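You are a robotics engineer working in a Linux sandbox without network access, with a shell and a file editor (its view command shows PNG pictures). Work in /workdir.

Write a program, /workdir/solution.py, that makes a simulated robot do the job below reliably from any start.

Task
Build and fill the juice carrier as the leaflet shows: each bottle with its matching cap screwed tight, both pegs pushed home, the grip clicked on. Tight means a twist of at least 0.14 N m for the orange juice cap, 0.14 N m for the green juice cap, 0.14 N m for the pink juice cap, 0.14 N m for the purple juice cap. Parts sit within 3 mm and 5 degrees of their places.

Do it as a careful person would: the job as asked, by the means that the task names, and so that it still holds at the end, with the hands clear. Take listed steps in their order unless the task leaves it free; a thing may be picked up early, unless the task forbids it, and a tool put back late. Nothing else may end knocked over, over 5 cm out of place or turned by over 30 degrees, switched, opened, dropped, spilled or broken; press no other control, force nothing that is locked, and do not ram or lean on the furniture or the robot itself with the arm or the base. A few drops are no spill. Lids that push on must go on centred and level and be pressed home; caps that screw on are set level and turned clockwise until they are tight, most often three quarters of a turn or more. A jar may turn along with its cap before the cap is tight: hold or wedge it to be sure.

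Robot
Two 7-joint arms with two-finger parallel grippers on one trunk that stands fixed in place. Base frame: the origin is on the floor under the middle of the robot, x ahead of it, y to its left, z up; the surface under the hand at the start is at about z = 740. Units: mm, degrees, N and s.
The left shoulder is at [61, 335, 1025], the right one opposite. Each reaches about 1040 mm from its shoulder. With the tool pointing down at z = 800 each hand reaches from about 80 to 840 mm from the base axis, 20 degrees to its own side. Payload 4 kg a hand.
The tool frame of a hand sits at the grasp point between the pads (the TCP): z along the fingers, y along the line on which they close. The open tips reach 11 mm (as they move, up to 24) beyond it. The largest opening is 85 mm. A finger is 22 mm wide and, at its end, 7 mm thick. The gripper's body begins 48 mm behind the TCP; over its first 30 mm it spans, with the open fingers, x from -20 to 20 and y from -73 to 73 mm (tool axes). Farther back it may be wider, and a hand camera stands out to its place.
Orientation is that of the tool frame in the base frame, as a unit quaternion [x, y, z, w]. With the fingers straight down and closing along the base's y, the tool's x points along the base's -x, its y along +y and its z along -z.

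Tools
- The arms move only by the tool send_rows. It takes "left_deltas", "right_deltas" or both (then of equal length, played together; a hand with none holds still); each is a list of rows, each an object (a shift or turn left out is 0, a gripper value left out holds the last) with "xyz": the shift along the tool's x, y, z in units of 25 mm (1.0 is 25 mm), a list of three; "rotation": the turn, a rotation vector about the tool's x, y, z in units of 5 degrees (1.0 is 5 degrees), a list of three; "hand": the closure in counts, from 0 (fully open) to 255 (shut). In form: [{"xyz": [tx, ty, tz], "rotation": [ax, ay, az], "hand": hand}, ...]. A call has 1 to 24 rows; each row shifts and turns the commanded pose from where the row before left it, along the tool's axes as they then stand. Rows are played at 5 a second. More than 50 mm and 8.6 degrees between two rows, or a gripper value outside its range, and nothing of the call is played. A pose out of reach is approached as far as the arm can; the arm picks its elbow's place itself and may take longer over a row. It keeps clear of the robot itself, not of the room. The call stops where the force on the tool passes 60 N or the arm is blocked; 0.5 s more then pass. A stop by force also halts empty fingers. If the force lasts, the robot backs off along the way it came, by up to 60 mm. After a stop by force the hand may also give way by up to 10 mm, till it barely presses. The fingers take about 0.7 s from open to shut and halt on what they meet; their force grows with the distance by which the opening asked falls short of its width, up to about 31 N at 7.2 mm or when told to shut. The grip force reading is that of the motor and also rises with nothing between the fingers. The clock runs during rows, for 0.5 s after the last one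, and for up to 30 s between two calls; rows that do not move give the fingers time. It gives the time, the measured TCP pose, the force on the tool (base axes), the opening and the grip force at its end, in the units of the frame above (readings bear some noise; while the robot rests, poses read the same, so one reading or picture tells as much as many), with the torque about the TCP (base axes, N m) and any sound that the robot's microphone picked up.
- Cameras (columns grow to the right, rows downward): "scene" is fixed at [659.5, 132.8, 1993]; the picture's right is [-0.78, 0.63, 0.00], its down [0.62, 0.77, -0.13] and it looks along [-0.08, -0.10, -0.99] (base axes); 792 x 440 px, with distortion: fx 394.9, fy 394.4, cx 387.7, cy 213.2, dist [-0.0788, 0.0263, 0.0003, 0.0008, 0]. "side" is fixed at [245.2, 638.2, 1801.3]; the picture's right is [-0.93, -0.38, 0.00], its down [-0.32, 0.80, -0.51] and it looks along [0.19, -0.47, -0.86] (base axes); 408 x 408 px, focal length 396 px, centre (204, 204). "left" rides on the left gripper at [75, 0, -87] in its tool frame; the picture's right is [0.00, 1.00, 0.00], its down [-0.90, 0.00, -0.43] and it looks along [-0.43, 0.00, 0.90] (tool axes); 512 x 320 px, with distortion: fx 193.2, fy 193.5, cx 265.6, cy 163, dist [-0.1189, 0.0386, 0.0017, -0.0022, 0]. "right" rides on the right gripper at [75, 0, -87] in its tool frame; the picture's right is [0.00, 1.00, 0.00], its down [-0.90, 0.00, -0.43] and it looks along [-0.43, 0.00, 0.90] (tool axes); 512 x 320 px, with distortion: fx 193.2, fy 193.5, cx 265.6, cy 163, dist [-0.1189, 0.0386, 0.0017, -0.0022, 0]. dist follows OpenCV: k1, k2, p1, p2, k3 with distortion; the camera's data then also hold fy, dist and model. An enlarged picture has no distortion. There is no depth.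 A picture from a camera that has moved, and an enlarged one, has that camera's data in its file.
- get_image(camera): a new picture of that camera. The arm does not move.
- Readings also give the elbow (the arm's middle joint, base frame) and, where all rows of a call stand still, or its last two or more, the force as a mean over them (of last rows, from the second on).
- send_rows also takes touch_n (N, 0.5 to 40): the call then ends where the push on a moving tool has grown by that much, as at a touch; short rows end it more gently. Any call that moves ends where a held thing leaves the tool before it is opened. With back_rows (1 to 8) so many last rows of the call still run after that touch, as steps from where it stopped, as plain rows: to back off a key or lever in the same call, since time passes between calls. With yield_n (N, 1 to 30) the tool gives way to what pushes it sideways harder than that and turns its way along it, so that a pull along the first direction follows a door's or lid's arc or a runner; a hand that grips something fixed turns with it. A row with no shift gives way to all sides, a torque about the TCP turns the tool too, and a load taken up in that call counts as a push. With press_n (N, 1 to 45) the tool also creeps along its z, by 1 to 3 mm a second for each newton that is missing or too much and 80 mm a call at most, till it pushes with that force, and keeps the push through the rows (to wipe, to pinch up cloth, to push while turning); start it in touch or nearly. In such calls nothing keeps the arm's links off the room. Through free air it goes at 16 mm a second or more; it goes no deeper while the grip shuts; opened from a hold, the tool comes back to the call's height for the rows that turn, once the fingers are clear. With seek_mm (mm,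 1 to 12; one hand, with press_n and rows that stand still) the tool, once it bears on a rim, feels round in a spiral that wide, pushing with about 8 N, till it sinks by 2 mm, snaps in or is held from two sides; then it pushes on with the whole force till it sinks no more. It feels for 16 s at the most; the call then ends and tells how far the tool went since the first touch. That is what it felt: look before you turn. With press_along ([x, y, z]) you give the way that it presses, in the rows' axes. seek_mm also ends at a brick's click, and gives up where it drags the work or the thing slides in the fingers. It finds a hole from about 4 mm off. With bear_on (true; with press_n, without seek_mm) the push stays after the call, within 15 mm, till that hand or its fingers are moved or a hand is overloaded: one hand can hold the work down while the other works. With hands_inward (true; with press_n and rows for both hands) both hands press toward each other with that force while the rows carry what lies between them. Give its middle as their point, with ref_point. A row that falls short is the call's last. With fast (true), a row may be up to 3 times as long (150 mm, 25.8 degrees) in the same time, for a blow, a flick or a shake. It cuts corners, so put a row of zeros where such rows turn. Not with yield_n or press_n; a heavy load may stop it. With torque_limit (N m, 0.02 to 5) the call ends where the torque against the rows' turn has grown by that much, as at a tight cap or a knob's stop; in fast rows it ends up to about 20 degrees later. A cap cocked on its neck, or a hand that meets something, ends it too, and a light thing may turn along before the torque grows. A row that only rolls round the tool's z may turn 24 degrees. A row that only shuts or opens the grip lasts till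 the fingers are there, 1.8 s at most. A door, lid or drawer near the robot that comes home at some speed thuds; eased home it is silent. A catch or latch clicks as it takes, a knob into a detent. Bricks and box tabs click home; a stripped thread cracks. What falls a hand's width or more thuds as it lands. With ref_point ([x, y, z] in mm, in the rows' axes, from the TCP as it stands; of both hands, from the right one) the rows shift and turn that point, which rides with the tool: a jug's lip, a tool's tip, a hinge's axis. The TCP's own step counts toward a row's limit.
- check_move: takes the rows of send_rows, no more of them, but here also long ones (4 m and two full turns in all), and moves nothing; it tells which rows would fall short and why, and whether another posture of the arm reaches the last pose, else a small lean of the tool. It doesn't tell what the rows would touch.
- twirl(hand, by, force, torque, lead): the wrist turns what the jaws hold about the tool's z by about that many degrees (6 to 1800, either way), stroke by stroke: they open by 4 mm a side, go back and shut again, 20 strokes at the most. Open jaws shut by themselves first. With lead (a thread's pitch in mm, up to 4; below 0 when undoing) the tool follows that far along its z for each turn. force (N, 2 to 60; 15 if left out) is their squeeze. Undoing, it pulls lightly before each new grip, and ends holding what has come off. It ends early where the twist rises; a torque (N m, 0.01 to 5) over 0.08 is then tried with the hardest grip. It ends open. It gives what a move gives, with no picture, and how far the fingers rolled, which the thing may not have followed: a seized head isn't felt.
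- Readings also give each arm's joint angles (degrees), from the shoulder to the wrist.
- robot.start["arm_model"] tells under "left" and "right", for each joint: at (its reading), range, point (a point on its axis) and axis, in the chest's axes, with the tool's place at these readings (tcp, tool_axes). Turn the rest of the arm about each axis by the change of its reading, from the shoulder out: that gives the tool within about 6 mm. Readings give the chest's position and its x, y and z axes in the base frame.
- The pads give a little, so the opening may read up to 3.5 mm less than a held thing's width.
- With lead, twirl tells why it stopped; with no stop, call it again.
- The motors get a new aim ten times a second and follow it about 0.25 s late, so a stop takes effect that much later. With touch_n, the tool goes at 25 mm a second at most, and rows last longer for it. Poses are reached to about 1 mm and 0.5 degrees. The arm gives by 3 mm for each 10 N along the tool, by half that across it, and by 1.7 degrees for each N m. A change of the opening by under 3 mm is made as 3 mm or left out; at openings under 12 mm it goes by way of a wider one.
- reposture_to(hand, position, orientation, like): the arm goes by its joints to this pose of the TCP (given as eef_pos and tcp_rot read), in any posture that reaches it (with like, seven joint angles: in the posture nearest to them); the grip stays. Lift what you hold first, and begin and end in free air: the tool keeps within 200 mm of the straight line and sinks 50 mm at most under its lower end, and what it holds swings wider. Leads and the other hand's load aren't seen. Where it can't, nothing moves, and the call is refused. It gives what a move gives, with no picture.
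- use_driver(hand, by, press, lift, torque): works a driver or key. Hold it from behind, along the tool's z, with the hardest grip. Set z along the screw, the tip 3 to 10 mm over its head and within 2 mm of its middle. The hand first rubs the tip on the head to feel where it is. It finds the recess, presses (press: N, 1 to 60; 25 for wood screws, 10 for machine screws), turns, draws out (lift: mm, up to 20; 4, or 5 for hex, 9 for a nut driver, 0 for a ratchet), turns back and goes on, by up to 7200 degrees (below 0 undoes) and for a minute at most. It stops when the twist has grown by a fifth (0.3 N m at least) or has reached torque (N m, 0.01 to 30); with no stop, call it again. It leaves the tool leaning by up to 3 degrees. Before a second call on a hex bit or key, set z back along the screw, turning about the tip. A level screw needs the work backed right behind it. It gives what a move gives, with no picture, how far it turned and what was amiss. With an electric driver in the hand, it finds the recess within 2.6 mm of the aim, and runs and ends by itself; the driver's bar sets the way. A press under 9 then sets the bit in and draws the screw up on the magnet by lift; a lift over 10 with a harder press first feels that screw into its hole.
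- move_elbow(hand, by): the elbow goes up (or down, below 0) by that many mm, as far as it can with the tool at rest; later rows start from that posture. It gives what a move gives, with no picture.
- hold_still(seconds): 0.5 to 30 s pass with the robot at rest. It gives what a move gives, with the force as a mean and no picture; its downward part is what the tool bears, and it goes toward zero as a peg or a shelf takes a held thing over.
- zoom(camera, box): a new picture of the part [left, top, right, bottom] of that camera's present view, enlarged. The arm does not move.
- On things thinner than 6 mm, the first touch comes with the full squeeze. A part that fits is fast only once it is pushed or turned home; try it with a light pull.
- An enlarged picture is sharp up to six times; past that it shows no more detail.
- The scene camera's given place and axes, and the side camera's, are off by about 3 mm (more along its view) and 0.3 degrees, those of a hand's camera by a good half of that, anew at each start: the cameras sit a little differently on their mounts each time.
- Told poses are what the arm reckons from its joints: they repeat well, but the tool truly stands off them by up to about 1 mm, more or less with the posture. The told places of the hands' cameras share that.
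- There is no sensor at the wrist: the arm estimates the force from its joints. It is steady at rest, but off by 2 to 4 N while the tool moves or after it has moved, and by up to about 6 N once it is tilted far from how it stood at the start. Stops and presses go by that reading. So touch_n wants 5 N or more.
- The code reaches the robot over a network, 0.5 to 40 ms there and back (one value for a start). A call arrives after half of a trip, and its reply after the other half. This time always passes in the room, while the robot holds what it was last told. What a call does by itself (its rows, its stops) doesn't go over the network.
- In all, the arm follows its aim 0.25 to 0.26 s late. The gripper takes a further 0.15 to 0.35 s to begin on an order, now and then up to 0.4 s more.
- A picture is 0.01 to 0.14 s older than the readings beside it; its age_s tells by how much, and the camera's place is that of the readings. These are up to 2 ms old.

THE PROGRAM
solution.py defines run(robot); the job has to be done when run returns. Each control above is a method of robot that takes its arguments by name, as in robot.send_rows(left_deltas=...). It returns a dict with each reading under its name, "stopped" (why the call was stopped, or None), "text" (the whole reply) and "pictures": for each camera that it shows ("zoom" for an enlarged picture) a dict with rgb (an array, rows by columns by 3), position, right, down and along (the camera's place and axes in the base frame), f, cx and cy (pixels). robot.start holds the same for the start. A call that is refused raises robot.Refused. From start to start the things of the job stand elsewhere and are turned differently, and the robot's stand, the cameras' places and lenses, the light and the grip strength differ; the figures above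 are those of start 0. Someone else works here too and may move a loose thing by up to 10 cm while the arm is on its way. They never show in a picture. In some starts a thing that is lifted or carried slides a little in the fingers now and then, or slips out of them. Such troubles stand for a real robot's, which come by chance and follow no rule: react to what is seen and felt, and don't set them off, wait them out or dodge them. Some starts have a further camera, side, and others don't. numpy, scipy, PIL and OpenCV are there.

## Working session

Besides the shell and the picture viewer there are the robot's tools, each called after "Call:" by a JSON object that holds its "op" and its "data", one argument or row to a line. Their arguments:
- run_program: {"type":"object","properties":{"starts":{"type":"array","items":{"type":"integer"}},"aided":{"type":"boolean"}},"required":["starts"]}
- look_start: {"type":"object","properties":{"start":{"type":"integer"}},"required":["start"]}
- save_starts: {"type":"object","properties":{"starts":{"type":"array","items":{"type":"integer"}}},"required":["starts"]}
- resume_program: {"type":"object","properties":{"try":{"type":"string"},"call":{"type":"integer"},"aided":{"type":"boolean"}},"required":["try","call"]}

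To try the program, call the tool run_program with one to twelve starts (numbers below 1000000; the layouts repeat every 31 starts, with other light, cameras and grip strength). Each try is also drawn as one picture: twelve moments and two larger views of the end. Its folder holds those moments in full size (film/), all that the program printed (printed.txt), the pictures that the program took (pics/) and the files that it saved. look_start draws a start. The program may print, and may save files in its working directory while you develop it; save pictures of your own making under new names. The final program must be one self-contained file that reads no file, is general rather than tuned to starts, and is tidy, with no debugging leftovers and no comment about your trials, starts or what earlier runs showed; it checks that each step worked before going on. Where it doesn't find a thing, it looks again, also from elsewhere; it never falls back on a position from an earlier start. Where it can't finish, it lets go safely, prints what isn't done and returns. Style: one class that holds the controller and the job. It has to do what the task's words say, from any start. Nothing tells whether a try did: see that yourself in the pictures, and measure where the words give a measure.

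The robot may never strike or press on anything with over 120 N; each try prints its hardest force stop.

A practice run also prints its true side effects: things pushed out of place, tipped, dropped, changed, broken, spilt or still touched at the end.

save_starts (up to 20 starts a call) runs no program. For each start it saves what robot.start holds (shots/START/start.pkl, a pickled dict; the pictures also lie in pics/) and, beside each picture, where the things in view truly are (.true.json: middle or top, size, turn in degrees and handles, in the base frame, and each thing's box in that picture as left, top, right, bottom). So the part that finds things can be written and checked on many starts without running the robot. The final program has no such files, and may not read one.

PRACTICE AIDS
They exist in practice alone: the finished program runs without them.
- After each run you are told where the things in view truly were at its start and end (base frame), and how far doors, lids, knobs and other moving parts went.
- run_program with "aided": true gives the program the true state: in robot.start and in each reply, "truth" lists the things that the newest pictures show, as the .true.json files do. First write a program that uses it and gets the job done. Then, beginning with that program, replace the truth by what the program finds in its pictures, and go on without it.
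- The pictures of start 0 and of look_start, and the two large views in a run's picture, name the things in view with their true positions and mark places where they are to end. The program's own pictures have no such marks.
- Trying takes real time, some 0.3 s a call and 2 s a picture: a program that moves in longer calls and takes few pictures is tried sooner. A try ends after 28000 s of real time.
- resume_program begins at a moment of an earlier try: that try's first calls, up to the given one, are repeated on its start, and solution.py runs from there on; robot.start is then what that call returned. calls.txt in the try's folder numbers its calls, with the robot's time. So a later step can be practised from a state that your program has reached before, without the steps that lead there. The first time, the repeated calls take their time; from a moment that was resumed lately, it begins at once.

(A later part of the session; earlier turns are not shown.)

```bash
cd /workdir && cat src/d_arm.py
```

```text
def tool_pose(numbers):
    """The tool's pose from six numbers: its place, its lean from straight down (two) and its twist."""
    return frame(numbers[:3]) @ turn((*numbers[3:5], 0)) @ frame(yaw=numbers[5]) @ DOWN


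def arm_vector(hand, pose):
    return place_of(pose) - WRIST * pose[:3, 2] - SHOULDER * (1, SIDE[hand], 1)


def is_level(pose):
    return pose[2, 2] > -0.3


def posture(hand, pose):
    """The seven joint angles that reach the pose with the elbow at its highest."""
    mirror = np.array([1, SIDE[hand], 1])
    x, y, z = arm_vector(hand, pose) * mirror
    span = np.clip(norm((x, y, z)), UPPER_ARM - FOREARM + 1, UPPER_ARM + FOREARM - 1)
    bend = np.arccos((span ** 2 - UPPER_ARM ** 2 - FOREARM ** 2) / (2 * UPPER_ARM * FOREARM))
    lean = np.arctan2(np.hypot(x, y), z) - np.arctan2(FOREARM * np.sin(bend), UPPER_ARM + FOREARM * np.cos(bend))
    heading, lean, bend = np.degrees([np.arctan2(y, x), lean, bend])
    forearm = frame(yaw=heading) @ turn((lean + bend) * Y)
    r = forearm[:3, :3].T @ (pose[:3, :3] * np.outer(mirror, mirror))
    sign = -1 if is_level(pose) else 1
    wrist = np.degrees([np.arctan2(sign * r[1, 2], sign * r[0, 2]), sign * np.arccos(np.clip(r[2, 2], -1, 1)),
                        np.arctan2(-sign * r[2, 1], sign * r[2, 0])])
    return np.r_[-heading, lean, 0, bend, wrist]


def tool_numbers(hand, pose):
    """The inverse of tool_pose, with the twist inside the range of that hand's last joint."""
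    lean = unit(np.cross(-Z, pose[:3, 2])) * np.degrees(np.arccos(np.clip(-pose[2, 2], -1, 1)))
    joints = posture(hand, pose)
    near = SIDE[hand] * (180 - joints[0] - joints[6] + joints[4] * np.cos(np.radians(joints[1] + joints[3])))
    return np.r_[place_of(pose), lean[:2], near + wrap(yaw_of(turn(-lean) @ pose @ DOWN) - near)]


def strain(hand, pose):
    """Zero for a comfortable pose, infinite for one out of reach."""
    span = norm(arm_vector(hand, pose))
    if not ARM_SPAN[0] <= span <= ARM_SPAN[1]:
        return np.inf
    joints = posture(hand, pose)
    swing, bend, twist = np.abs(joints[4:] - (0, 0, EASY_TWIST))
    if swing > 135 or bend > 113 or twist > 150:
        return np.inf
    excess = np.array([span - 680, 320 - span, 12 - joints[1], swing - 90, bend - 100, 25 - bend, twist - 90])
    return ((excess.clip(0) / (30, 30, 10, 20, 8, 10, 35)) ** 2).sum()


def within_reach(hand, pose, roomy=False):
    """The pose, shifted level as far as is needed; if roomy, also so that the elbow stays ahead of the shoulder."""
    arm = arm_vector(hand, pose)
    level = np.sqrt(max(np.clip(norm(arm), ARM_SPAN[0], ARM_SPAN[1]) ** 2 - arm[2] ** 2, 0))
    under_elbow = FOREARM ** 2 - (0.98 * UPPER_ARM - arm[2]) ** 2
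    if roomy and under_elbow > 0:
        level = max(level, 0.2 * UPPER_ARM + np.sqrt(under_elbow))
    return frame(unit(arm * (1, 1, 0)) * (level - norm(arm[:2]))) @ pose


def upright_tool(hand, place, twist=0.0):
    """The tool pointing down at that place, turned by so much from the middle of its range."""
    x, y, _ = np.asarray(place) - SHOULDER * (1, SIDE[hand], 1)
    return tool_pose([*place, 0, 0, np.degrees(np.arctan2(y, x)) + SIDE[hand] * (180 - EASY_TWIST + twist)])


def poses_between(hand, start, end, step=45.0):
    a, b = tool_numbers(hand, start), tool_numbers(hand, end)
    n = int(max(norm((b - a)[:3]) / step, (norm((b - a)[3:5]) + abs(b[5] - a[5])) / 8)) + 1
    return [tool_pose(a + (b - a) * (k + 1) / n) for k in range(n)]


def rows_along(start, poses):
    steps = [inv(a) @ b for a, b in zip([start, *poses], poses)]
    return [{"xyz": (place_of(s) / 25).tolist(), "rotation": (rotvec_of(s) / 5).tolist()} for s in steps]


def closure(gap):
    return int(np.clip(round((85.1 - gap) * 3), 0, 255))


def finger_cover(gap):
    """The fingers as a body that hides things from the hand's camera."""
    planes = [np.c_[np.r_[np.eye(3), -np.eye(3)], np.r_[-high, low] - (1.5, 0, 1.5, 1.5, 0, 1.5)]
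              for low, high in gripper_boxes(gap)[:16]]
    return {"planes": planes, "pieces": [box(*bounds.T) for bounds in gripper_boxes(gap)[:16]]}


class Setback(Exception):
    """An attempt has failed in a way that may be tried again."""


class CarrierJob:
    """Controls both arms and does the job."""

    def __init__(self, robot):
        self.robot = robot
        self.reading = dict(robot.start)
        self.table = TABLE
        self.things = {name: frame((0, y, 12)) for name, y in RACK_SLOTS.items()}
        self.things["rack"] = frame()                      # pose of each thing that was found and is not in a hand
        self.racked = list(RACK_SLOTS)                     # the boards that stand in the rack
        self.built = []                                    # the parts that are in the carrier
        self.absent = []                                   # things and poses at which a close look did not find them
        self.held = {hand: None for hand in SIDE}          # name and pose in the tool frame
        self.grip_gap, self.origin = 0.0, None             # the opening at the last grip, and where that thing stood
        self.finished = []                                 # the steps done that do not add a part
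        self.sounds = []
        self.scene_error = None
        self.aim = {hand: self.tool(hand) for hand in SIDE}
        self.aim_checks = {hand: 1 for hand in SIDE}
        self.lens = {camera: as_view(picture) for camera, picture in robot.start["pictures"].items()}
        self.mount = {hand: inv(self.tool(hand)) @ self.lens[hand]["pose"] for hand in SIDE}
        self.mount_error = {hand: None for hand in SIDE}

    # -------------------------------------------------------------- readings and plain moves

    def call(self, control, **arguments):
        reply = getattr(self.robot, control)(**arguments)
        self.reading.update(reply)
        self.sounds += [line for line in reply["text"].splitlines() if line.startswith("heard")]
        return reply

    def tool(self, hand):
        pose = frame(self.reading[f"{hand}_eef_pos"])
        pose[:3, :3] = Rotation.from_quat(self.reading[f"{hand}_tcp_rot"]).as_matrix()
        return pose

    def gap(self, hand):
        return self.reading[f"{hand}_finger_gap"]

    def force(self, hand):
        return np.array(self.reading[f"{hand}_wrist_force"], float)

    def reset_aim(self, hand):
        self.aim[hand], self.aim_checks[hand] = self.tool(hand), 1

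    def follow(self, hand, poses, gap=None, **options):
        """Moves through the poses. Returns whether the hand got to the last one."""
        for first in range(0, len(poses), 24):
            part = poses[first:first + 24]
            rows = rows_along(self.aim[hand], part)
            if gap is not None:
                rows[0]["hand"] = closure(gap)
            reply = self.call("send_rows", **{f"{hand}_deltas": rows}, **options)
            self.aim[hand] = part[-1]
            if reply["stopped"]:
                self.reset_aim(hand)
            self.check_hold(hand)
            if reply["stopped"]:
                return False
        error = inv(self.aim[hand]) @ self.tool(hand)
        if norm(place_of(error)) > 4 or norm(rotvec_of(error)) > 2:
            self.reset_aim(hand)
            return False
        if not options and norm(place_of(error)) < 1.5:
            # Rows start from the robot's own aim, which is only known as the mean of where the tool stops.
            self.aim_checks[hand] += 1
            share = 1 / min(self.aim_checks[hand], 8)
            self.aim[hand] = self.aim[hand] @ frame(share * place_of(error)) @ turn(share * rotvec_of(error))
        return True

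    def check_hold(self, hand):
        if self.held[hand] and self.gap(hand) < self.grip_gap - 3:
            name = self.held[hand][0]
            self.held[hand] = None
            raise Setback(f"the {name} slipped out of the fingers")

    def slide(self, hand, goal, step=45.0, **options):
        """A straight move that ends at rest."""
        return self.follow(hand, poses_between(hand, self.aim[hand], goal, step) + [goal], **options)

    def slide_both(self, goals, step):
        paths = {hand: poses_between(hand, self.aim[hand], goals[hand], step) for hand in SIDE}
        count = max(len(path) for path in paths.values())
        reply = self.call("send_rows", **{f"{hand}_deltas": rows_along(self.aim[hand], path) + [{}] * (count - len(path))
                                          for hand, path in paths.items()})
        self.aim.update({hand: self.tool(hand) for hand in SIDE} if reply["stopped"] else goals)
        return not reply["stopped"]

    def set_gap(self, hand, gap):
        self.call("send_rows", **{f"{hand}_deltas": [{"hand": closure(gap)}]})

    # -------------------------------------------------------------- the room

    def pose(self, name):
        for hand, load in self.held.items():
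            if load and load[0] == name:
                return self.tool(hand) @ load[1]
        return self.things[name]

    def group(self, name):
        """The things that move as one with the named one."""
        if name == "base":
            return ["base", *self.built]
        return ["rack", *self.racked] if name in ("rack", *self.racked) else [name]

    def note(self, name, pose):
        """Notes where a thing is. What stands in the base, or with it in the rack, goes along."""
        change = pose @ inv(self.things.setdefault(name, pose))
        for other in self.group(name):
            self.things[other] = change @ self.things[other]

    def bodies(self, *skipped):
        """Model and pose of everything that stands in the room, but for the named things."""
        return [(model_of(name), pose) for name, pose in self.things.items() if name not in skipped]

    def obstacles(self, *skipped):
        return np.vstack([apply(pose, model["skin"]) for model, pose in self.bodies(*skipped)])

    def clearance(self, tool, gap, points, load=None):
        """Free distance round the gripper, and round what it holds, at that pose."""
        boxes = gripper_boxes(gap)
        lowest = apply(tool, boxes.mean(1))[:, 2] - (boxes[:, 1] - boxes[:, 0]) / 2 @ np.abs(tool[2, :3])
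        local = apply(inv(tool), points)
        near = (np.abs(local[:, 0] - 24) < 110) & (np.abs(local[:, 1]) < 105) & (local[:, 2] < 56)
        result = min(30, lowest.min() - self.table + 8, box_distance(local[near], boxes))
        if load:
            model, pose = model_of(load[0]), tool @ load[1]
            result = min(result, box_distance(apply(inv(pose), points), model["bounds"][None]),
                         apply(pose, model["corners"])[:, 2].min() - self.table + 8)
        return result

    def route(self, hand, goal, gap):
        """The lowest way to the goal that keeps clear of everything: straight, or up, across and down."""
        start, load, points = self.aim[hand], self.held[hand], self.obstacles()[::3]
        margin = min(24, self.clearance(start, gap, points, load), self.clearance(goal, gap, points, load)) - 2
        top = max(start[2, 3], goal[2, 3])
        best = (-np.inf, None)
        for level in (None, *np.arange(top, max(top + 60, 1170), 30)):
            corners = [start, goal]
            if level is not None:
                corners[1:1] = [frame((level - pose[2, 3]) * Z) @ pose for pose in corners]
            corners = [start, *[within_reach(hand, pose) for pose in corners[1:-1]], goal]
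            legs = [[within_reach(hand, pose, norm(place_of(b)[:2] - place_of(a)[:2]) > 250)
                     for pose in poses_between(hand, a, b, 36)[:-1]] + [b, b] for a, b in zip(corners, corners[1:])]
            poses = sum(legs, [])
            probes = sum([poses_between(hand, a, b, 20) for a, b in zip([start, *poses], poses)], [])
            free = min(self.clearance(pose, gap, points, load) for pose in probes)
            if free > best[0] + 1:
                best = (free, poses)
            if free >= margin:
                break
        return sum([poses_between(hand, a, b) for a, b in zip([start, *best[1]], best[1])], [])

    def travel(self, hand, goal, gap=None):
        if not self.follow(hand, self.route(hand, goal, max(self.gap(hand), gap or 0)), gap):
            if self.reading["stopped"] or not self.slide(hand, goal):
                raise Setback(f"the {hand} hand did not get to its goal")

    def reposture(self, hand, goal):
        """Goes to a pose in free air by the joints, and so ends with the elbow up and the wrist unwound."""
        self.call("reposture_to", hand=hand, position=place_of(goal).tolist(), like=posture(hand, goal).tolist(),
                  orientation=Rotation.from_matrix(goal[:3, :3]).as_quat().tolist())
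        self.reset_aim(hand)
        self.check_hold(hand)

    def prepare(self, hand, goal):
        """Brings the arm into a posture from which plain moves lead to the goal."""
        def raised(pose):
            return within_reach(hand, frame((1090 - pose[2, 3]) * Z) @ pose, True)

        joints, best = np.array(self.reading[f"{hand}_joint angles"]), posture(hand, self.tool(hand))
        if joints[1] < 0 or np.abs(joints - best).max() > 100 or is_level(self.aim[hand]):
            self.slide(hand, raised(self.aim[hand]))
            self.reposture(hand, raised(upright_tool(hand, place_of(self.aim[hand]))))
        if is_level(goal):
            self.travel(hand, raised(upright_tool(hand, place_of(goal) - 100 * goal[:3, 2])))
            self.reposture(hand, raised(goal))

    def reach(self, hand, goal):
        """Takes the empty hand to a pose, with the other one out of the way."""
        self.park(OTHER[hand])
        self.prepare(hand, goal)
        self.travel(hand, within_reach(hand, goal), 85)

    def park(self, hand):
        """Takes the hand out to its own side, out of the other's way and out of the pictures."""
        rest = upright_tool(hand, (260, 730 * SIDE[hand], 1000))
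        if norm(place_of(self.aim[hand]) - place_of(rest)) > 10:
            self.prepare(hand, rest)
            self.travel(hand, rest, 85)

    # -------------------------------------------------------------- looking

    def picture(self, camera, points=None, margin=12.0):
        """A new picture, enlarged to the points with that margin (mm) round them."""
        lens = dict(self.lens[camera])
        if camera in SIDE:
            lens["pose"] = self.tool(camera) @ self.mount[camera]
        size = np.array(lens["rgb"].shape[1::-1])
        picture = None
        if points is not None:
            uv = project(lens, np.vstack([points + margin * d for d in np.r_[np.eye(3), -np.eye(3)]]))
            low, high = uv.min(0).clip(0, size), uv.max(0).clip(0, size)
            half = size / 2 * max(((high - low) / size).max(), 1 / 5)
            if half[0] < 0.45 * size[0]:
                middle = ((low + high) / 2).clip(half, size - half)
                corners = np.r_[middle - half, middle + half].round().astype(int).tolist()
                picture = self.call("zoom", camera=camera, box=corners)["pictures"]["zoom"]
        picture = picture or self.call("get_image", camera=camera)["pictures"][camera]
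        if camera not in SIDE:
            return as_view(picture)
        tool, error = self.tool(camera), self.mount_error[camera]
        view = as_view(picture, np.eye(4) if error is None else tool @ error @ inv(tool))
        view["covers"] = [(finger_cover(self.gap(camera)), tool)]
        return view

    def overview(self):
        """A sharp view of the whole table, pieced together from enlarged pictures of the scene camera."""
        for hand in SIDE:
            self.park(hand)
        views = [self.picture("scene")]
        size = np.array(views[0]["rgb"].shape[1::-1])
        tile = size * min(1, 1.25 * views[0]["f"] / (views[0]["pose"][2, 3] - self.table))
        uv = project(views[0], box(np.arange(300, 1000, 25), np.arange(-680, 700, 25), (self.table, self.table + 80)))
        uv = uv[(uv > 0).all(1) & (uv < size).all(1)]
        low, high = np.minimum(uv.min(0), size - tile), np.maximum(uv.max(0) - tile, 0)
        counts = np.ceil((high - low).clip(0) / (0.92 * tile)).astype(int) + 1
        for corner in itertools.product(*[np.linspace(low[k], high[k], counts[k]) for k in (0, 1)]):
            if ((uv > corner) & (uv < corner + tile)).all(1).any():
                reply = self.call("zoom", camera="scene", box=np.r_[corner, corner + tile].astype(int).tolist())
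                views.append(as_view(reply["pictures"]["zoom"]))
        view = top_view(views, (200, -800), (1250, 800), self.table, 1.25)
        return view if self.scene_error is None else {**view, "pose": self.scene_error @ view["pose"]}

    def find(self, view, name):
        """Searches a picture for a thing. Returns whether it was found; if not, it stays where it was last seen."""
        old = self.things.get(name)
        parts = [(model_of(other), paint_of(other), np.eye(4) if other == name else inv(old) @ self.things[other])
                 for other in self.group(name)]
        period = SYMMETRY[kind_of(name)] if len(parts) == 1 or name != "base" else 180
        yaws = yaws_of(name) if len(parts) == 1 else yaws_of("rack")
        pose, merit = search(view, parts, frame(self.table * Z), yaws)
        self.found(name, view, pose, merit)
        sure = merit > (0.45 if name == "grip" else 0.25)       # shadows have the grip's colour
        if sure:
            if old is not None:
                pose = pose @ frame(yaw=period * round((yaw_of(old) - yaw_of(pose)) / period))
            if old is None or norm(place_of(pose) - place_of(old)) > 6 or norm(rotvec_of(inv(old) @ pose)) > 15:
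                self.note(name, pose)
            for model, _, place in parts:
                blank_out(view, model, pose @ place)
        return sure

    def survey(self, wanted):
        """Finds everything on the table anew, as things may have been moved. The wanted thing has to be found."""
        view = self.overview()
        for name in KIT:
            if name not in self.built + self.racked:
                for pose in [pose for other, pose in self.absent if other == name]:
                    blank_out(view, model_of(name), pose)
                self.find(view, name)
        for name in ("base", "rack", wanted):
            if name not in self.things or self.things[name][2, 3] < self.table - 50:
                self.look_around(name)

    def look_around(self, name):
        """Searches for a thing that the scene camera does not show with the hands' cameras."""
        likely = "right" if kind_of(name) in ("cap", "bottle") else "left"
        for hand in (likely, OTHER[likely]):
            for x, y, twist in ((650, 330, 0), (450, 400, 90), (450, 150, -90), (650, 60, 0), (600, 560, 0)):
                self.reach(hand, upright_tool(hand, (x, y * SIDE[hand], 1030), twist))
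                view = self.picture(hand)
                for model, pose in self.bodies(*self.group(name)) + view["covers"]:
                    blank_out(view, model, pose, 4)
                if self.find(view, name):
                    return
        raise Setback(f"the {name} is nowhere to be seen")

    def found(self, name, view, pose, merit):
        pass

    def corners(self, *names):
        return np.vstack([apply(self.pose(name), model_of(name)["corners"]) for name in names])

    def refine(self, name, view, shift, angle):
        """Fits a standing thing to a picture, up to about that shift and turn from where it is thought to be."""
        spread = (shift, shift, 0.7, 0.05, 0.05, 0.01 if kind_of(name) == "cap" else angle)
        loads = [(model_of(load[0]), self.pose(load[0])) for load in self.held.values() if load]
        result = fit(model_of(name), self.pose(name), [view], spread, others=self.bodies(name) + loads)
        result["share"] = paint_share(view, model_of(name), paint_of(name), result["pose"], self.bodies(name) + loads)
        self.seen(name, view, result)
        return result

    def calibrate(self, hand):
        """Finds how the hand's camera sits on its mount, from views of the base from all round."""
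        shots, self.mount_error[hand] = [], None
        for twist, height in ((-100, 170), (0, 215), (100, 170)):
            place = place_of(self.pose("base")) + height * Z
            self.reach(hand, upright_tool(hand, place, twist))
            view = self.picture(hand, self.corners("base"))
            rough = self.refine("base", view, 4, 2)
            result = fit(MODELS["base"], rough["pose"], [view], (1, 1, 1, 0.4, 0.4, 0.4), view["pose"])
            self.seen("base", view, result)
            if result["support"] < 0.35:
                raise Setback("the base is not where it should be")
            shots.append((self.tool(hand), *result["matches"][0]))
        base, camera = self.pose("base"), frame(place_of(self.mount[hand]))

        def unpack(v):
            return moved(np.eye(4), camera, v[:6]), base @ frame(v[6:9], v[9])

        def residuals(v):
            error, pose = unpack(v)
            parts = [np.r_[v[:6], v[8]] / (2, 2, 2, 0.3, 0.3, 0.3, 1)]
            for tool, view, points, uv, normal, weight in shots:
                shown = project({**view, "pose": tool @ error @ inv(tool) @ view["pose"]}, apply(pose, points))
                parts.append(((shown - uv) * normal).sum(1) * np.sqrt(weight))
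            return np.concatenate(parts)

        solution = least_squares(residuals, np.zeros(10))
        self.mount_error[hand], self.things["base"] = unpack(solution.x)

    def seen(self, name, view, result):
        pass
```

```bash
cd /workdir && head -c 29000 src/e_job.py
```

```text
    # -------------------------------------------------------------- planning

    def choose(self, name, pose, goals, grasps, rise=20.0, hands=SIDE):
        """Cost, hand, grasp and goal of the best way to take a thing from that pose to one of the goals."""
        points, options = self.obstacles(name), []
        for hand, hold in itertools.product(hands, grasps):
            tool = pose @ hold["pick"]
            cost = hold["cost"] + strain(hand, tool)
            cost = max(cost, hold["cost"] + strain(hand, frame(25 * Z) @ tool)) if cost < np.inf else cost
            for goal in goals if cost < np.inf else ():
                tool = goal @ hold["pose"]
                options.append((cost + max(strain(hand, tool), strain(hand, frame(rise * Z) @ tool)), hand, hold, goal))
        best, known = (np.inf, None, None, None), {}

        def crowding(tool, opening):
            key = tool.tobytes()
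            if key not in known:
                free = min(self.clearance(tool @ frame(-back * Z), opening, points) for back in (0, 20, 45, 85))
                known[key] = np.inf if free < 0.5 else 6 * max(0, 1 - free / 8) ** 2
            return known[key]

        for cost, hand, hold, goal in sorted(options, key=lambda option: option[0]):
            if cost >= best[0]:
                break
            cost += crowding(pose @ hold["pick"], hold["opening"])
            if cost < best[0]:
                cost += crowding(frame(3 * Z) @ goal @ hold["pose"], hold["width"] + 8)
            if cost < best[0]:
                best = (cost, hand, hold, goal)
        return best

    def free_places(self, name, taken):
        """Poses on the table with room round them, away from the taken place, the handiest first."""
        points = self.obstacles(name)
        grid = np.array(list(itertools.product(range(330, 760, 25), range(-575, 600, 25))), float)
        size = norm(model_of(name)["corners"][:, :2], axis=1).max()
        room = np.minimum(cKDTree(points[:, :2]).query(grid)[0], norm(grid - place_of(taken)[:2], axis=1) - 150) - size
        here = place_of(self.pose(name))[:2]
        span = norm(grid - SHOULDER[:2] * (1, np.sign(here[1])), axis=1)
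        cost = np.abs(span - 520) + 0.6 * norm(grid - here, axis=1) + 4 * (70 - room).clip(0)
        places = []
        for k in np.argsort(cost):
            if room[k] > 20 and len(places) < 4 and all(norm(grid[k] - other) > 70 for other in places):
                places.append(grid[k])
        step = 45 if SYMMETRY[kind_of(name)] > 90 else 30
        return [frame((*place, self.table), yaw) for place in places for yaw in range(0, SYMMETRY[kind_of(name)], step)]

    def plan(self, name, goals, rise, hands=SIDE):
        """Hand, grasp and goal to take a part to one of the goals. An awkward one is first moved to a better place."""
        kind = kind_of(name)
        cost, *choice = self.choose(name, self.pose(name), goals, GRASPS[kind], rise, hands)
        if cost > 9 and name not in RACK_SLOTS:
            stops = [(self.choose(name, place, goals, GRASPS[kind], rise, hands)[0], place)
                     for place in self.free_places(name, self.pose("base"))]
            least = min([later for later, _ in stops], default=np.inf)
            places = [place @ frame(yaw=yaw) for later, place in stops if later <= least + 2
                      for yaw in range(0, 360, SYMMETRY[kind])]
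            first, *move = self.choose(name, self.pose(name), places, ROUGH_GRASPS[kind])
            if max(first, least) + 3 < cost:
                self.relocate(name, *move)
                self.survey(name)
                cost, *choice = self.choose(name, self.pose(name), goals, GRASPS[kind], rise, hands)
        if cost == np.inf:
            raise Setback(f"there is no way to take the {name}")
        return choice

    def seats(self, name, *seats):
        """The poses that a part may have in those seats in the base."""
        return [self.pose("base") @ seat @ frame(yaw=yaw) for seat in seats for yaw in range(0, 360, SYMMETRY[kind_of(name)])]

    # -------------------------------------------------------------- picking and placing

    def inspect(self, hand, name, tool, shift=4.0, angle=4.0):
        """Looks at a thing from that pose of the hand, and notes exactly where it is."""
        self.reach(hand, tool)
        result = self.refine(name, self.picture(hand, self.corners(name), 20), shift, angle)
        if result["support"] < 0.3 or result["share"] < 0.3:
            if name not in ("base", *self.racked):
                self.forget(name)
            raise Setback(f"the {name} is not where it was")
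        self.note(name, result["pose"])

    def forget(self, name):
        self.absent.append((name, self.things.pop(name)))
        self.built = [other for other in self.built if other != name]

    def take(self, hand, name, hold, lift=25.0):
        """Looks at a thing from close by, grips it and lifts it."""
        self.inspect(hand, name, self.pose(name) @ hold["pick"] @ frame(-85 * Z))
        tool = self.pose(name) @ hold["pick"]
        self.slide(hand, tool @ frame(-40 * Z), gap=hold["opening"])
        if not self.slide(hand, tool, 10, touch_n=8):
            raise Setback(f"the fingers met something beside the {name}")
        self.set_gap(hand, 0)
        if not -4 < self.gap(hand) - hold["width"] < hold["slack"]:
            self.set_gap(hand, hold["opening"])
            raise Setback(f"the fingers missed the {name}")
        along = place_of(inv(tool) @ self.tool(hand)) * (1, 0, 1)
        self.held[hand] = (name, frame(-along) @ inv(hold["pose"]))
        self.grip_gap, self.origin = min(self.gap(hand), hold["width"]), self.things.pop(name)
        self.racked = [other for other in self.racked if other != name]
        self.slide(hand, self.aim[hand] @ frame(lift * inv(hold["pose"])[:3, 2]), 10)

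    def let_go(self, hand, opening, back=45.0):
        """Opens the fingers and draws them back."""
        name = self.held[hand][0]
        self.things[name] = self.pose(name)
        self.held[hand] = None
        self.set_gap(hand, opening)
        self.slide(hand, within_reach(hand, self.aim[hand] @ frame(-back * Z)), 20)

    def carry(self, hand, goal):
        """Takes the held thing to that pose."""
        self.travel(hand, goal @ inv(self.held[hand][1]))

    def lower(self, hand, goal, step=5.0, touch=6.0):
        """Moves the held thing straight to that pose, or till it touches. Returns how far it is short."""
        tool = goal @ inv(self.held[hand][1])
        way = unit(place_of(tool) - place_of(self.aim[hand]))
        self.slide(hand, tool, step, touch_n=touch)
        return (place_of(tool) - place_of(self.tool(hand))) @ way

    def set_down(self, hand, goal):
        """Stands the held thing at that pose."""
        name = self.held[hand][0]
        self.carry(hand, frame(20 * Z) @ goal)
        self.check_load(hand, self.picture(hand, self.corners(name), 20))
        self.carry(hand, frame(15 * Z) @ goal)
        self.lower(hand, frame(-1.5 * Z) @ goal)
        self.let_go(hand, self.gap(hand) + (10 if name in RACK_SLOTS else 24))
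        self.things[name] = frame((*place_of(self.things[name])[:2], goal[2, 3]), yaw_of(self.things[name]))

    def relocate(self, name, hand, hold, goal):
        if hand is None:
            raise Setback(f"there is no way to move the {name}")
        self.take(hand, name, hold)
        self.set_down(hand, goal)

    def check_load(self, hand, view):
        """Fits the held thing to a picture: it may have slid or swung between the pads."""
        name = self.held[hand][0]
        near, far = [fit(model_of(name), self.pose(name), [view], (shift, 0.4, shift, 0.4, angle, 0.4),
                         self.tool(hand), self.bodies()) for shift, angle in ((1.5, 2), (6, 9))]
        result = far if far["support"] > near["support"] + 0.1 else near
        self.seen(name, view, result)
        self.held[hand] = (name, inv(self.tool(hand)) @ result["pose"])

    def line_up(self, hand, hosts, place):
        """Carries the held part to a pose relative to the thing that takes it, and looks at both from there."""
        name = self.held[hand][0]
        for _ in range(3):
            self.carry(hand, self.pose(hosts[-1]) @ place)
            view = self.picture(hand, self.corners(name, *hosts), 3)
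            for host in hosts:
                result = self.refine(host, view, 1.5, 1.5)
                if result["count"] > 40 and result["support"] < 0.25:
                    raise Setback(f"the {host} is not where it was")
                self.note(host, result["pose"])
            self.check_load(hand, view)
            error = inv(self.pose(hosts[-1]) @ place) @ self.pose(name)
            if norm(place_of(error)) < 4 and norm(rotvec_of(error)) < 3:
                return

    def ease_in(self, hand, start, depth, radius=1.1, touch=8.0):
        """Lowers the held part from that pose in small circles, so that it finds the edges of its opening."""
        back = inv(self.held[hand][1])
        self.slide(hand, start @ back, 15)
        poses = []
        for k, share in enumerate(np.linspace(0, 1, 2 * int(depth) + 1)[1:]):
            swing = radius * min(1, 3 * np.sin(np.pi * share))
            poses.append(start @ frame((swing * np.cos(1.25 * k), swing * np.sin(1.25 * k), -depth * share)) @ back)
        return self.follow(hand, poses, touch_n=touch)

    def feed(self, hand, goal, mouths):
        """Lowers the held part into its seat, circling at the heights of the mouths and wherever it catches."""
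        name, mouths, catches = self.held[hand][0], list(mouths), 0
        while catches < 3:
            if mouths:
                start = goal @ frame((mouths.pop(0) + 2) * Z)
                free = self.pose(name)[2, 3] < start[2, 3] + 8 or self.lower(hand, start) < 2
                free = free and self.ease_in(hand, start, min(7, start[2, 3] - goal[2, 3]))
            else:
                free = self.lower(hand, goal @ frame(-1 * Z)) < 4
                if free:
                    return True
            if not free:
                catches += 1
                mouths.insert(0, self.pose(name)[2, 3] - goal[2, 3] + 3)
        return False

    def misfit(self, hand, name, seat):
        """Looks at a part in the carrier and notes its pose. Returns that pose relative to its seat."""
        view = self.picture(hand, self.corners("base", name), 5)
        self.note("base", self.refine("base", view, 2, 2)["pose"])
        self.things[name] = self.pose("base") @ seat
        result = fit(model_of(name), self.pose(name), [view], (1.5, 1.5, 2, 1, 1, 2), others=self.bodies(name))
        result["share"] = paint_share(view, model_of(name), paint_of(name), result["pose"], self.bodies(name))
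        self.seen(name, view, result)
        if result["support"] < 0.2 or result["share"] < 0.2:
            self.forget(name)
            raise Setback(f"the {name} is not in the carrier")
        self.things[name] = result["pose"]
        return inv(self.pose("base") @ seat) @ result["pose"]

    def confirm(self, hand, name, seat):
        """Counts a part as built if it is seen to sit in its seat."""
        error = self.misfit(hand, name, seat)
        if norm(place_of(error)) > 5 or norm(rotvec_of(error)) > 6:
            raise Setback(f"the {name} does not sit right")
        self.things[name] = self.pose("base") @ seat
        self.built.append(name)

    # -------------------------------------------------------------- the steps of the leaflet

    def working_place(self):
        """A place for the base that both hands reach well, and the loose things that are in the way there."""
        room = np.array([[(-92, -88, 0), (92, 88, 40)], [(-100, -135, 60), (100, 135, 300)]], float)
        bodies = {name: apply(pose, model_of(name)["skin"][::3]) for name, pose in self.things.items() if name != "base"}
        options = []
        for x, y in itertools.product(range(400, 541, 20), range(-100, 61, 20)):
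            spot = frame((x, y, self.table), 100)
            free = {name: box_distance(apply(inv(spot), points), room) for name, points in bodies.items()}
            blocking = [name for name in free if free[name] < 3]
            cost = norm((x - 450, 1.5 * y)) + 4 * max(0, 20 - min(v for v in free.values() if v >= 3))
            cost += sum(1e4 if name in ("leaflet", "rack", *self.racked) else 110 for name in blocking)
            options.append((cost, spot, blocking))
        return min(options, key=lambda option: option[0])[1:]

    def place_base(self, name):
        """Brings the base within reach of both hands, with its peg holes to the left and right."""
        if self.scene_error is None:
            before = self.pose(name)
            hand = "left" if before[1, 3] > 0 else "right"
            self.inspect(hand, name, upright_tool(hand, place_of(before) + 190 * Z), 8, 3)
            self.scene_error = frame((place_of(self.pose(name)) - place_of(before)) * (1, 1, 0))
            self.things.update({other: self.scene_error @ pose for other, pose in self.things.items() if other != name})
        spot, blocking = self.working_place()
        for other in blocking:
            places = [place @ frame(yaw=yaw) for place in self.free_places(other, spot)
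                      for yaw in range(0, 360, SYMMETRY[kind_of(other)])]
            self.relocate(other, *self.choose(other, self.pose(other), places, ROUGH_GRASPS[kind_of(other)])[1:])
            self.survey(name)
        error = inv(spot) @ self.pose(name)
        if norm(place_of(error)) > 8 or abs(wrap(yaw_of(error), 180)) > 6:
            hand, *move = self.choose(name, self.pose(name), [spot, spot @ frame(yaw=180)], GRASPS[name])[1:]
            self.relocate(name, hand, *move)
        for hand in sorted(SIDE, key=lambda hand: abs(self.aim[hand][1, 3])):
            self.calibrate(hand)

    def insert(self, name, seats, mouths, aside, hands=SIDE, lift=25.0):
        """Takes a part and lowers it into one of the seats in the base. It is lined up that far aside of it."""
        hand, hold, goal = self.plan(name, self.seats(name, *seats), mouths[0] + 8, hands)
        seat = inv(self.pose("base")) @ goal
        if is_level(goal @ hold["pose"]):
            self.inspect(hand, "base", upright_tool(hand, place_of(self.pose("base")) + 200 * Z))
        self.take(hand, name, hold, lift)
        above = frame((mouths[0] + 8) * Z) @ seat
        for _ in range(3):
            self.line_up(hand, ["base"], frame(np.multiply(aside, np.sign(place_of(seat) + 1))) @ above)
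            self.carry(hand, self.pose("base") @ above)
            if self.feed(hand, self.pose("base") @ seat, mouths):
                break
            self.slide(hand, self.pose("base") @ above @ inv(self.held[hand][1]), 15)
        else:
            raise Setback(f"the {name} does not go in")
        self.let_go(hand, hold["width"] + 8, 70)
        self.confirm(hand, name, seat)

    def free_seats(self, name, seats):
        taken = [place_of(inv(self.pose("base")) @ self.pose(other)) for other in self.built if kind_of(other) == kind_of(name)]
        return [seat for seat in seats if all(norm(place_of(seat) - place) > 25 for place in taken)]

    def fit_slat(self, name):
        height = 12 if "plain" in name else 42
        self.insert(name, self.free_seats(name, [frame((0, y, height)) for y in (62.25, -62.25)]), (78 - height,), 25 * Y)

    def fit_divider(self, name):
        seat = frame(12 * Z, 90)
        if name in self.racked and abs((inv(self.pose("rack")) @ self.pose(name))[0, 3]) < 20:
            self.free_divider(seat)
        self.insert(name, [seat], (60, 8), 95 * X)

    def free_divider(self, seat):
        """Slides the divider along its slot till one end stands out far enough from the handle board to be gripped."""
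        start, points, options = self.pose("divider"), self.obstacles("divider"), []
        for side in (-1, 1):
            end = start @ frame(42 * side * X)
            later = min(100, self.choose("divider", end, self.seats("divider", seat), GRASPS["divider"], 68)[0])
            for hand, pitch, roll in itertools.product(SIDE, (-20, -30, -40), (0, 8, -8)):
                pusher = frame((-72 * side, 0, 52)) @ turn(roll * X) @ grasp((0, 0, 0), 0, 0, 90, pitch)["pose"]
                cost = sum(strain(hand, tool) + max(0, 10 - self.clearance(tool, 0, points))
                           for tool in (start @ pusher, end @ pusher))
                options.append((cost + later + abs(roll) / 4, hand, side, pusher))
        _, hand, side, pusher = min(options, key=lambda option: option[0])
        self.inspect(hand, "divider", start @ pusher @ frame(-85 * Z))
        start = self.pose("divider")
        ready = start @ frame(-7 * side * X) @ pusher
        self.slide(hand, ready @ frame(-45 * Z), gap=0)
        if not self.slide(hand, ready, 10, touch_n=8):
            raise Setback("the fingers met something beside the divider")
        self.slide(hand, start @ frame(42 * side * X) @ pusher, 6, touch_n=8)
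        self.things["divider"] = start @ frame((inv(start) @ self.tool(hand) @ inv(pusher))[0, 3] * X)
        self.slide(hand, self.aim[hand] @ frame(-45 * Z))

    def fit_bottle(self, name):
        self.insert(name, [frame((*CELLS[name.split()[0]], 12))], (66, 8), 0 * X)

    def fit_cap(self, name):
        bottle = name.replace("cap", "bottle")
        seats = [self.pose(bottle) @ frame(CAP_HEIGHT * Z, yaw) for yaw in range(0, 360, 30)]
        hand, hold, goal = self.plan(name, seats, 20)
        seat = inv(self.pose(bottle)) @ goal
        self.take(hand, name, hold)
        for _ in range(3):
            self.line_up(hand, ["base", bottle], seat @ frame(27 * Z - 40 * hold["pose"][:3, 0]))
            goal = self.pose(bottle) @ seat
            self.carry(hand, goal @ frame(22 * Z))
            self.ease_in(hand, goal @ frame(14 * Z), 7, 0.7)
            self.lower(hand, goal @ frame(-3 * Z), 2)
            if self.screw_on(hand, goal):
                break
        else:
            raise Setback(f"the {name} does not screw on")
        self.let_go(hand, 50)
        self.things[name] = self.pose(bottle) @ seat
        self.built.append(name)
        self.inspect(hand, "base", self.aim[hand] @ frame(-50 * Z), 5, 6)

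    def screw_on(self, hand, goal):
        """Turns the held cap till it is tight. If it does not run down to the goal, it is taken off again."""
        name = self.held[hand][0]
        reply = self.call("twirl", hand=hand, by=900, force=20, torque=0.2, lead=3.3)
        self.reset_aim(hand)
        self.set_gap(hand, 0)
        if not reply["stopped"] or reply["fingers rolled"] < 150 or self.pose(name)[2, 3] > goal[2, 3] + 3:
            self.call("twirl", hand=hand, by=-600, force=20, lead=-3.3)
            self.reset_aim(hand)
            self.set_gap(hand, 0)
            self.slide(hand, frame(25 * Z) @ self.aim[hand], 3, touch_n=8)
            return False
        # A last turn with the hardest grip; then back, so that the bottle stands square in its cell again.
        self.call("send_rows", **{f"{hand}_deltas": [{}] * 3 + [{"rotation": [0, 0, 0.3]}] * 8}, press_n=8)
        self.reset_aim(hand)
        self.slide(hand, self.aim[hand] @ frame(-1.5 * Z, -8), 1)
        return True

    def fit_handle(self, name):
        self.insert(name, [frame(12 * Z)], (66, 30, 8), 60 * Z, lift=30)

    def start_peg(self, name):
        """Sets a peg into a free hole, as far as it goes while nothing holds the carrier."""
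        seats = self.free_seats(name, [frame(yaw=side) @ frame(PEG_SEAT + 10 * X) for side in (0, 180)])
        hand, hold, goal = self.plan(name, self.seats(name, *seats), 20)
        seat = inv(self.pose("base")) @ goal @ frame(-10 * X)
        self.take(hand, name, hold)
        for _ in range(4):
            self.line_up(hand, ["base"], seat @ frame(32 * X))
            self.slide(hand, self.pose("base") @ seat @ frame(24 * X) @ inv(self.held[hand][1]), 3)
            self.lower(hand, self.pose("base") @ seat @ frame(8 * X), 1.5, 15)
            view = self.picture(hand, self.corners(name, "base"), 3)
            self.note("base", self.refine("base", view, 4, 3)["pose"])
            self.check_load(hand, view)
            if (inv(self.pose("base") @ seat) @ self.pose(name))[0, 3] < 17.5:
                break
            self.slide(hand, frame(15 * self.pose(name)[:3, 0]) @ self.aim[hand], 3)
        else:
            raise Setback(f"the {name} does not go in")
        self.let_go(hand, 30)
        self.built.append(name)

    def press_pegs(self, name):
        """Pushes both pegs home at once, so that each hand backs the carrier against the other."""
        self.inspect("left", name, upright_tool("left", place_of(self.pose(name)) + (0, 130, 220)), 3, 3)
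        base, ends, pushers, outward = self.pose(name), {}, {}, {}
        for hand in SIDE:
            ends[hand] = frame(yaw=0 if base[1, 0] * SIDE[hand] > 0 else 180)
            outward[hand] = (base @ ends[hand])[:3, 0]
            pushers[hand] = base @ ends[hand] @ grasp((89, 0, 59), 0, 0, 180, -25, inset=0)["pose"] @ frame(11 * X)

        def standing_off(distance):
            return {hand: frame(distance * outward[hand]) @ pushers[hand] for hand in SIDE}

        for hand, goal in standing_off(30).items():
            self.prepare(hand, goal)
            self.travel(hand, goal @ frame(-60 * Z), 0)
            self.slide(hand, goal, 15)
        for distance in (17, *np.arange(14, -45, -2.5)):
            free = self.slide_both(standing_off(distance), 4)
            rest = sum((place_of(self.tool(hand)) - place_of(pushers[hand])) @ outward[hand] for hand in SIDE)
            push = np.mean([self.force(hand) @ outward[hand] for hand in SIDE])
            if not free or push > (30 if rest < 1 else 48) or rest < -8:
                break
        for distance, step in ((10, 4), (30, 10)):
            self.slide_both(standing_off(distance), step)
        self.slide_both({hand: self.aim[hand] @ frame(-60 * Z) for hand in SIDE}, 20)
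        for hand in SIDE:
            self.set_gap(hand, 85)
            self.misfit(hand, max(("peg 1", "peg 2"), key=lambda peg: place_of(self.pose(peg)) @ outward[hand]),
                        ends[hand] @ frame(PEG_SEAT))
        if abs(rest) > 4:
            raise Setback("the pegs are not home")

    def fit_grip(self, name):
        self.sounds.clear()
        hand, hold, goal = self.plan(name, self.seats(name, frame(183 * Z)), 30)
        seat = inv(self.pose("handle")) @ goal
        self.take(hand, name, hold)
        self.line_up(hand, ["base", "handle"], seat @ frame((0, 25, 24)))
        goal = self.pose("handle") @ seat
        self.carry(hand, goal @ frame(24 * Z))
        self.ease_in(hand, goal @ frame(17 * Z), 6, 0.8)
        if self.lower(hand, goal @ frame(-2 * Z), 2, 7) > 8:
            raise Setback("the grip does not go over the handle")
        self.let_go(hand, 28, 30)
        self.things[name] = goal
        self.built.append(name)

    def click_grip(self, name):
        """Presses the grip down with the shut fingers till it snaps in."""
        tips = [grasp((0, 0, 20), 0, 0, yaw, inset=0)["pose"] for yaw in (0, 180)]
        hand, tip = min(itertools.product(SIDE, tips), key=lambda option: strain(option[0], self.pose(name) @ option[1]))
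        self.inspect(hand, name, self.pose(name) @ tip @ frame(-70 * Z), 2, 2)
        pusher = self.pose(name) @ tip
        self.slide(hand, pusher @ frame(-30 * Z), gap=0)
        self.slide(hand, pusher @ frame(-5 * Z), 10)
        for depth in range(0, 42, 3):
            self.aim[hand], rows = pusher @ frame(depth * Z), rows_along(self.aim[hand], [pusher @ frame(depth * Z)])
            if self.call("send_rows", **{f"{hand}_deltas": rows})["stopped"]:
                self.reset_aim(hand)
            if self.reading["stopped"] or self.force(hand)[2] > (20 if self.sounds else 50):
                break
        self.slide(hand, pusher @ frame(-70 * Z), 15)
        if not self.sounds:
            raise Setback("the grip did not click")

    # -------------------------------------------------------------- the job

    def recover(self):
        """After a setback: puts back what is held and draws the hands back."""
        for hand in SIDE:
            self.reset_aim(hand)
            if self.held[hand]:
                name = self.held[hand][0]
                self.set_down(hand, self.origin)
                if name in RACK_SLOTS and self.origin[2, 3] > self.table + 6:
                    self.racked.append(name)
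            elif self.aim[hand][2, 3] < self.table + 220:
                self.slide(hand, within_reach(hand, self.aim[hand] @ frame(-50 * Z)), 20)

    def steps(self):
        """The steps that are still to do, in the leaflet's order: title, the thing that it needs, and method."""
        parts = [(f"{colour} slat {k}", self.fit_slat) for colour in ("plain", "green") for k in (1, 2)]
        parts += [("divider", self.fit_divider), *[(f"{colour} bottle", self.fit_bottle) for colour in CELLS]]
        parts += [*[(f"{colour} cap", self.fit_cap) for colour in CELLS], ("handle", self.fit_handle)]
        parts += [("peg 1", self.start_peg), ("peg 2", self.start_peg)]
        steps = [("placing the base", "base", self.place_base), *[(name, name, step) for name, step in parts],
                 ("pressing the pegs", "base", self.press_pegs),
                 ("grip", "grip", self.fit_grip), ("clicking the grip", "grip", self.click_grip)]
        return [step for step in steps if step[0] not in self.built + self.finished]

    def attempt(self, title, action):
        try:
            action()
        except (Setback, self.robot.Refused) as trouble:
            print(f"{title}: {trouble}")
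            return False
        return True

    def do_step(self, title, name, step):
        self.survey(name)
        step(name)
        self.absent.clear()
        if title != name:
            self.finished.append(title)

    def run(self):
        setbacks = []
        while self.steps():
            title, name, step = self.steps()[0]
            if not self.attempt(title, lambda: self.do_step(title, name, step)):
                setbacks.append(title)
                recovered = any(self.attempt("drawing back", self.recover) for _ in range(3))
                if not recovered or setbacks.count(title) > 4:
                    break
        for hand in SIDE:
            self.attempt("clearing the hands", lambda: self.park(hand))
        print("Not done:", ", ".join(step[0] for step in self.steps())) if self.steps() else print("The carrier is done.")
```

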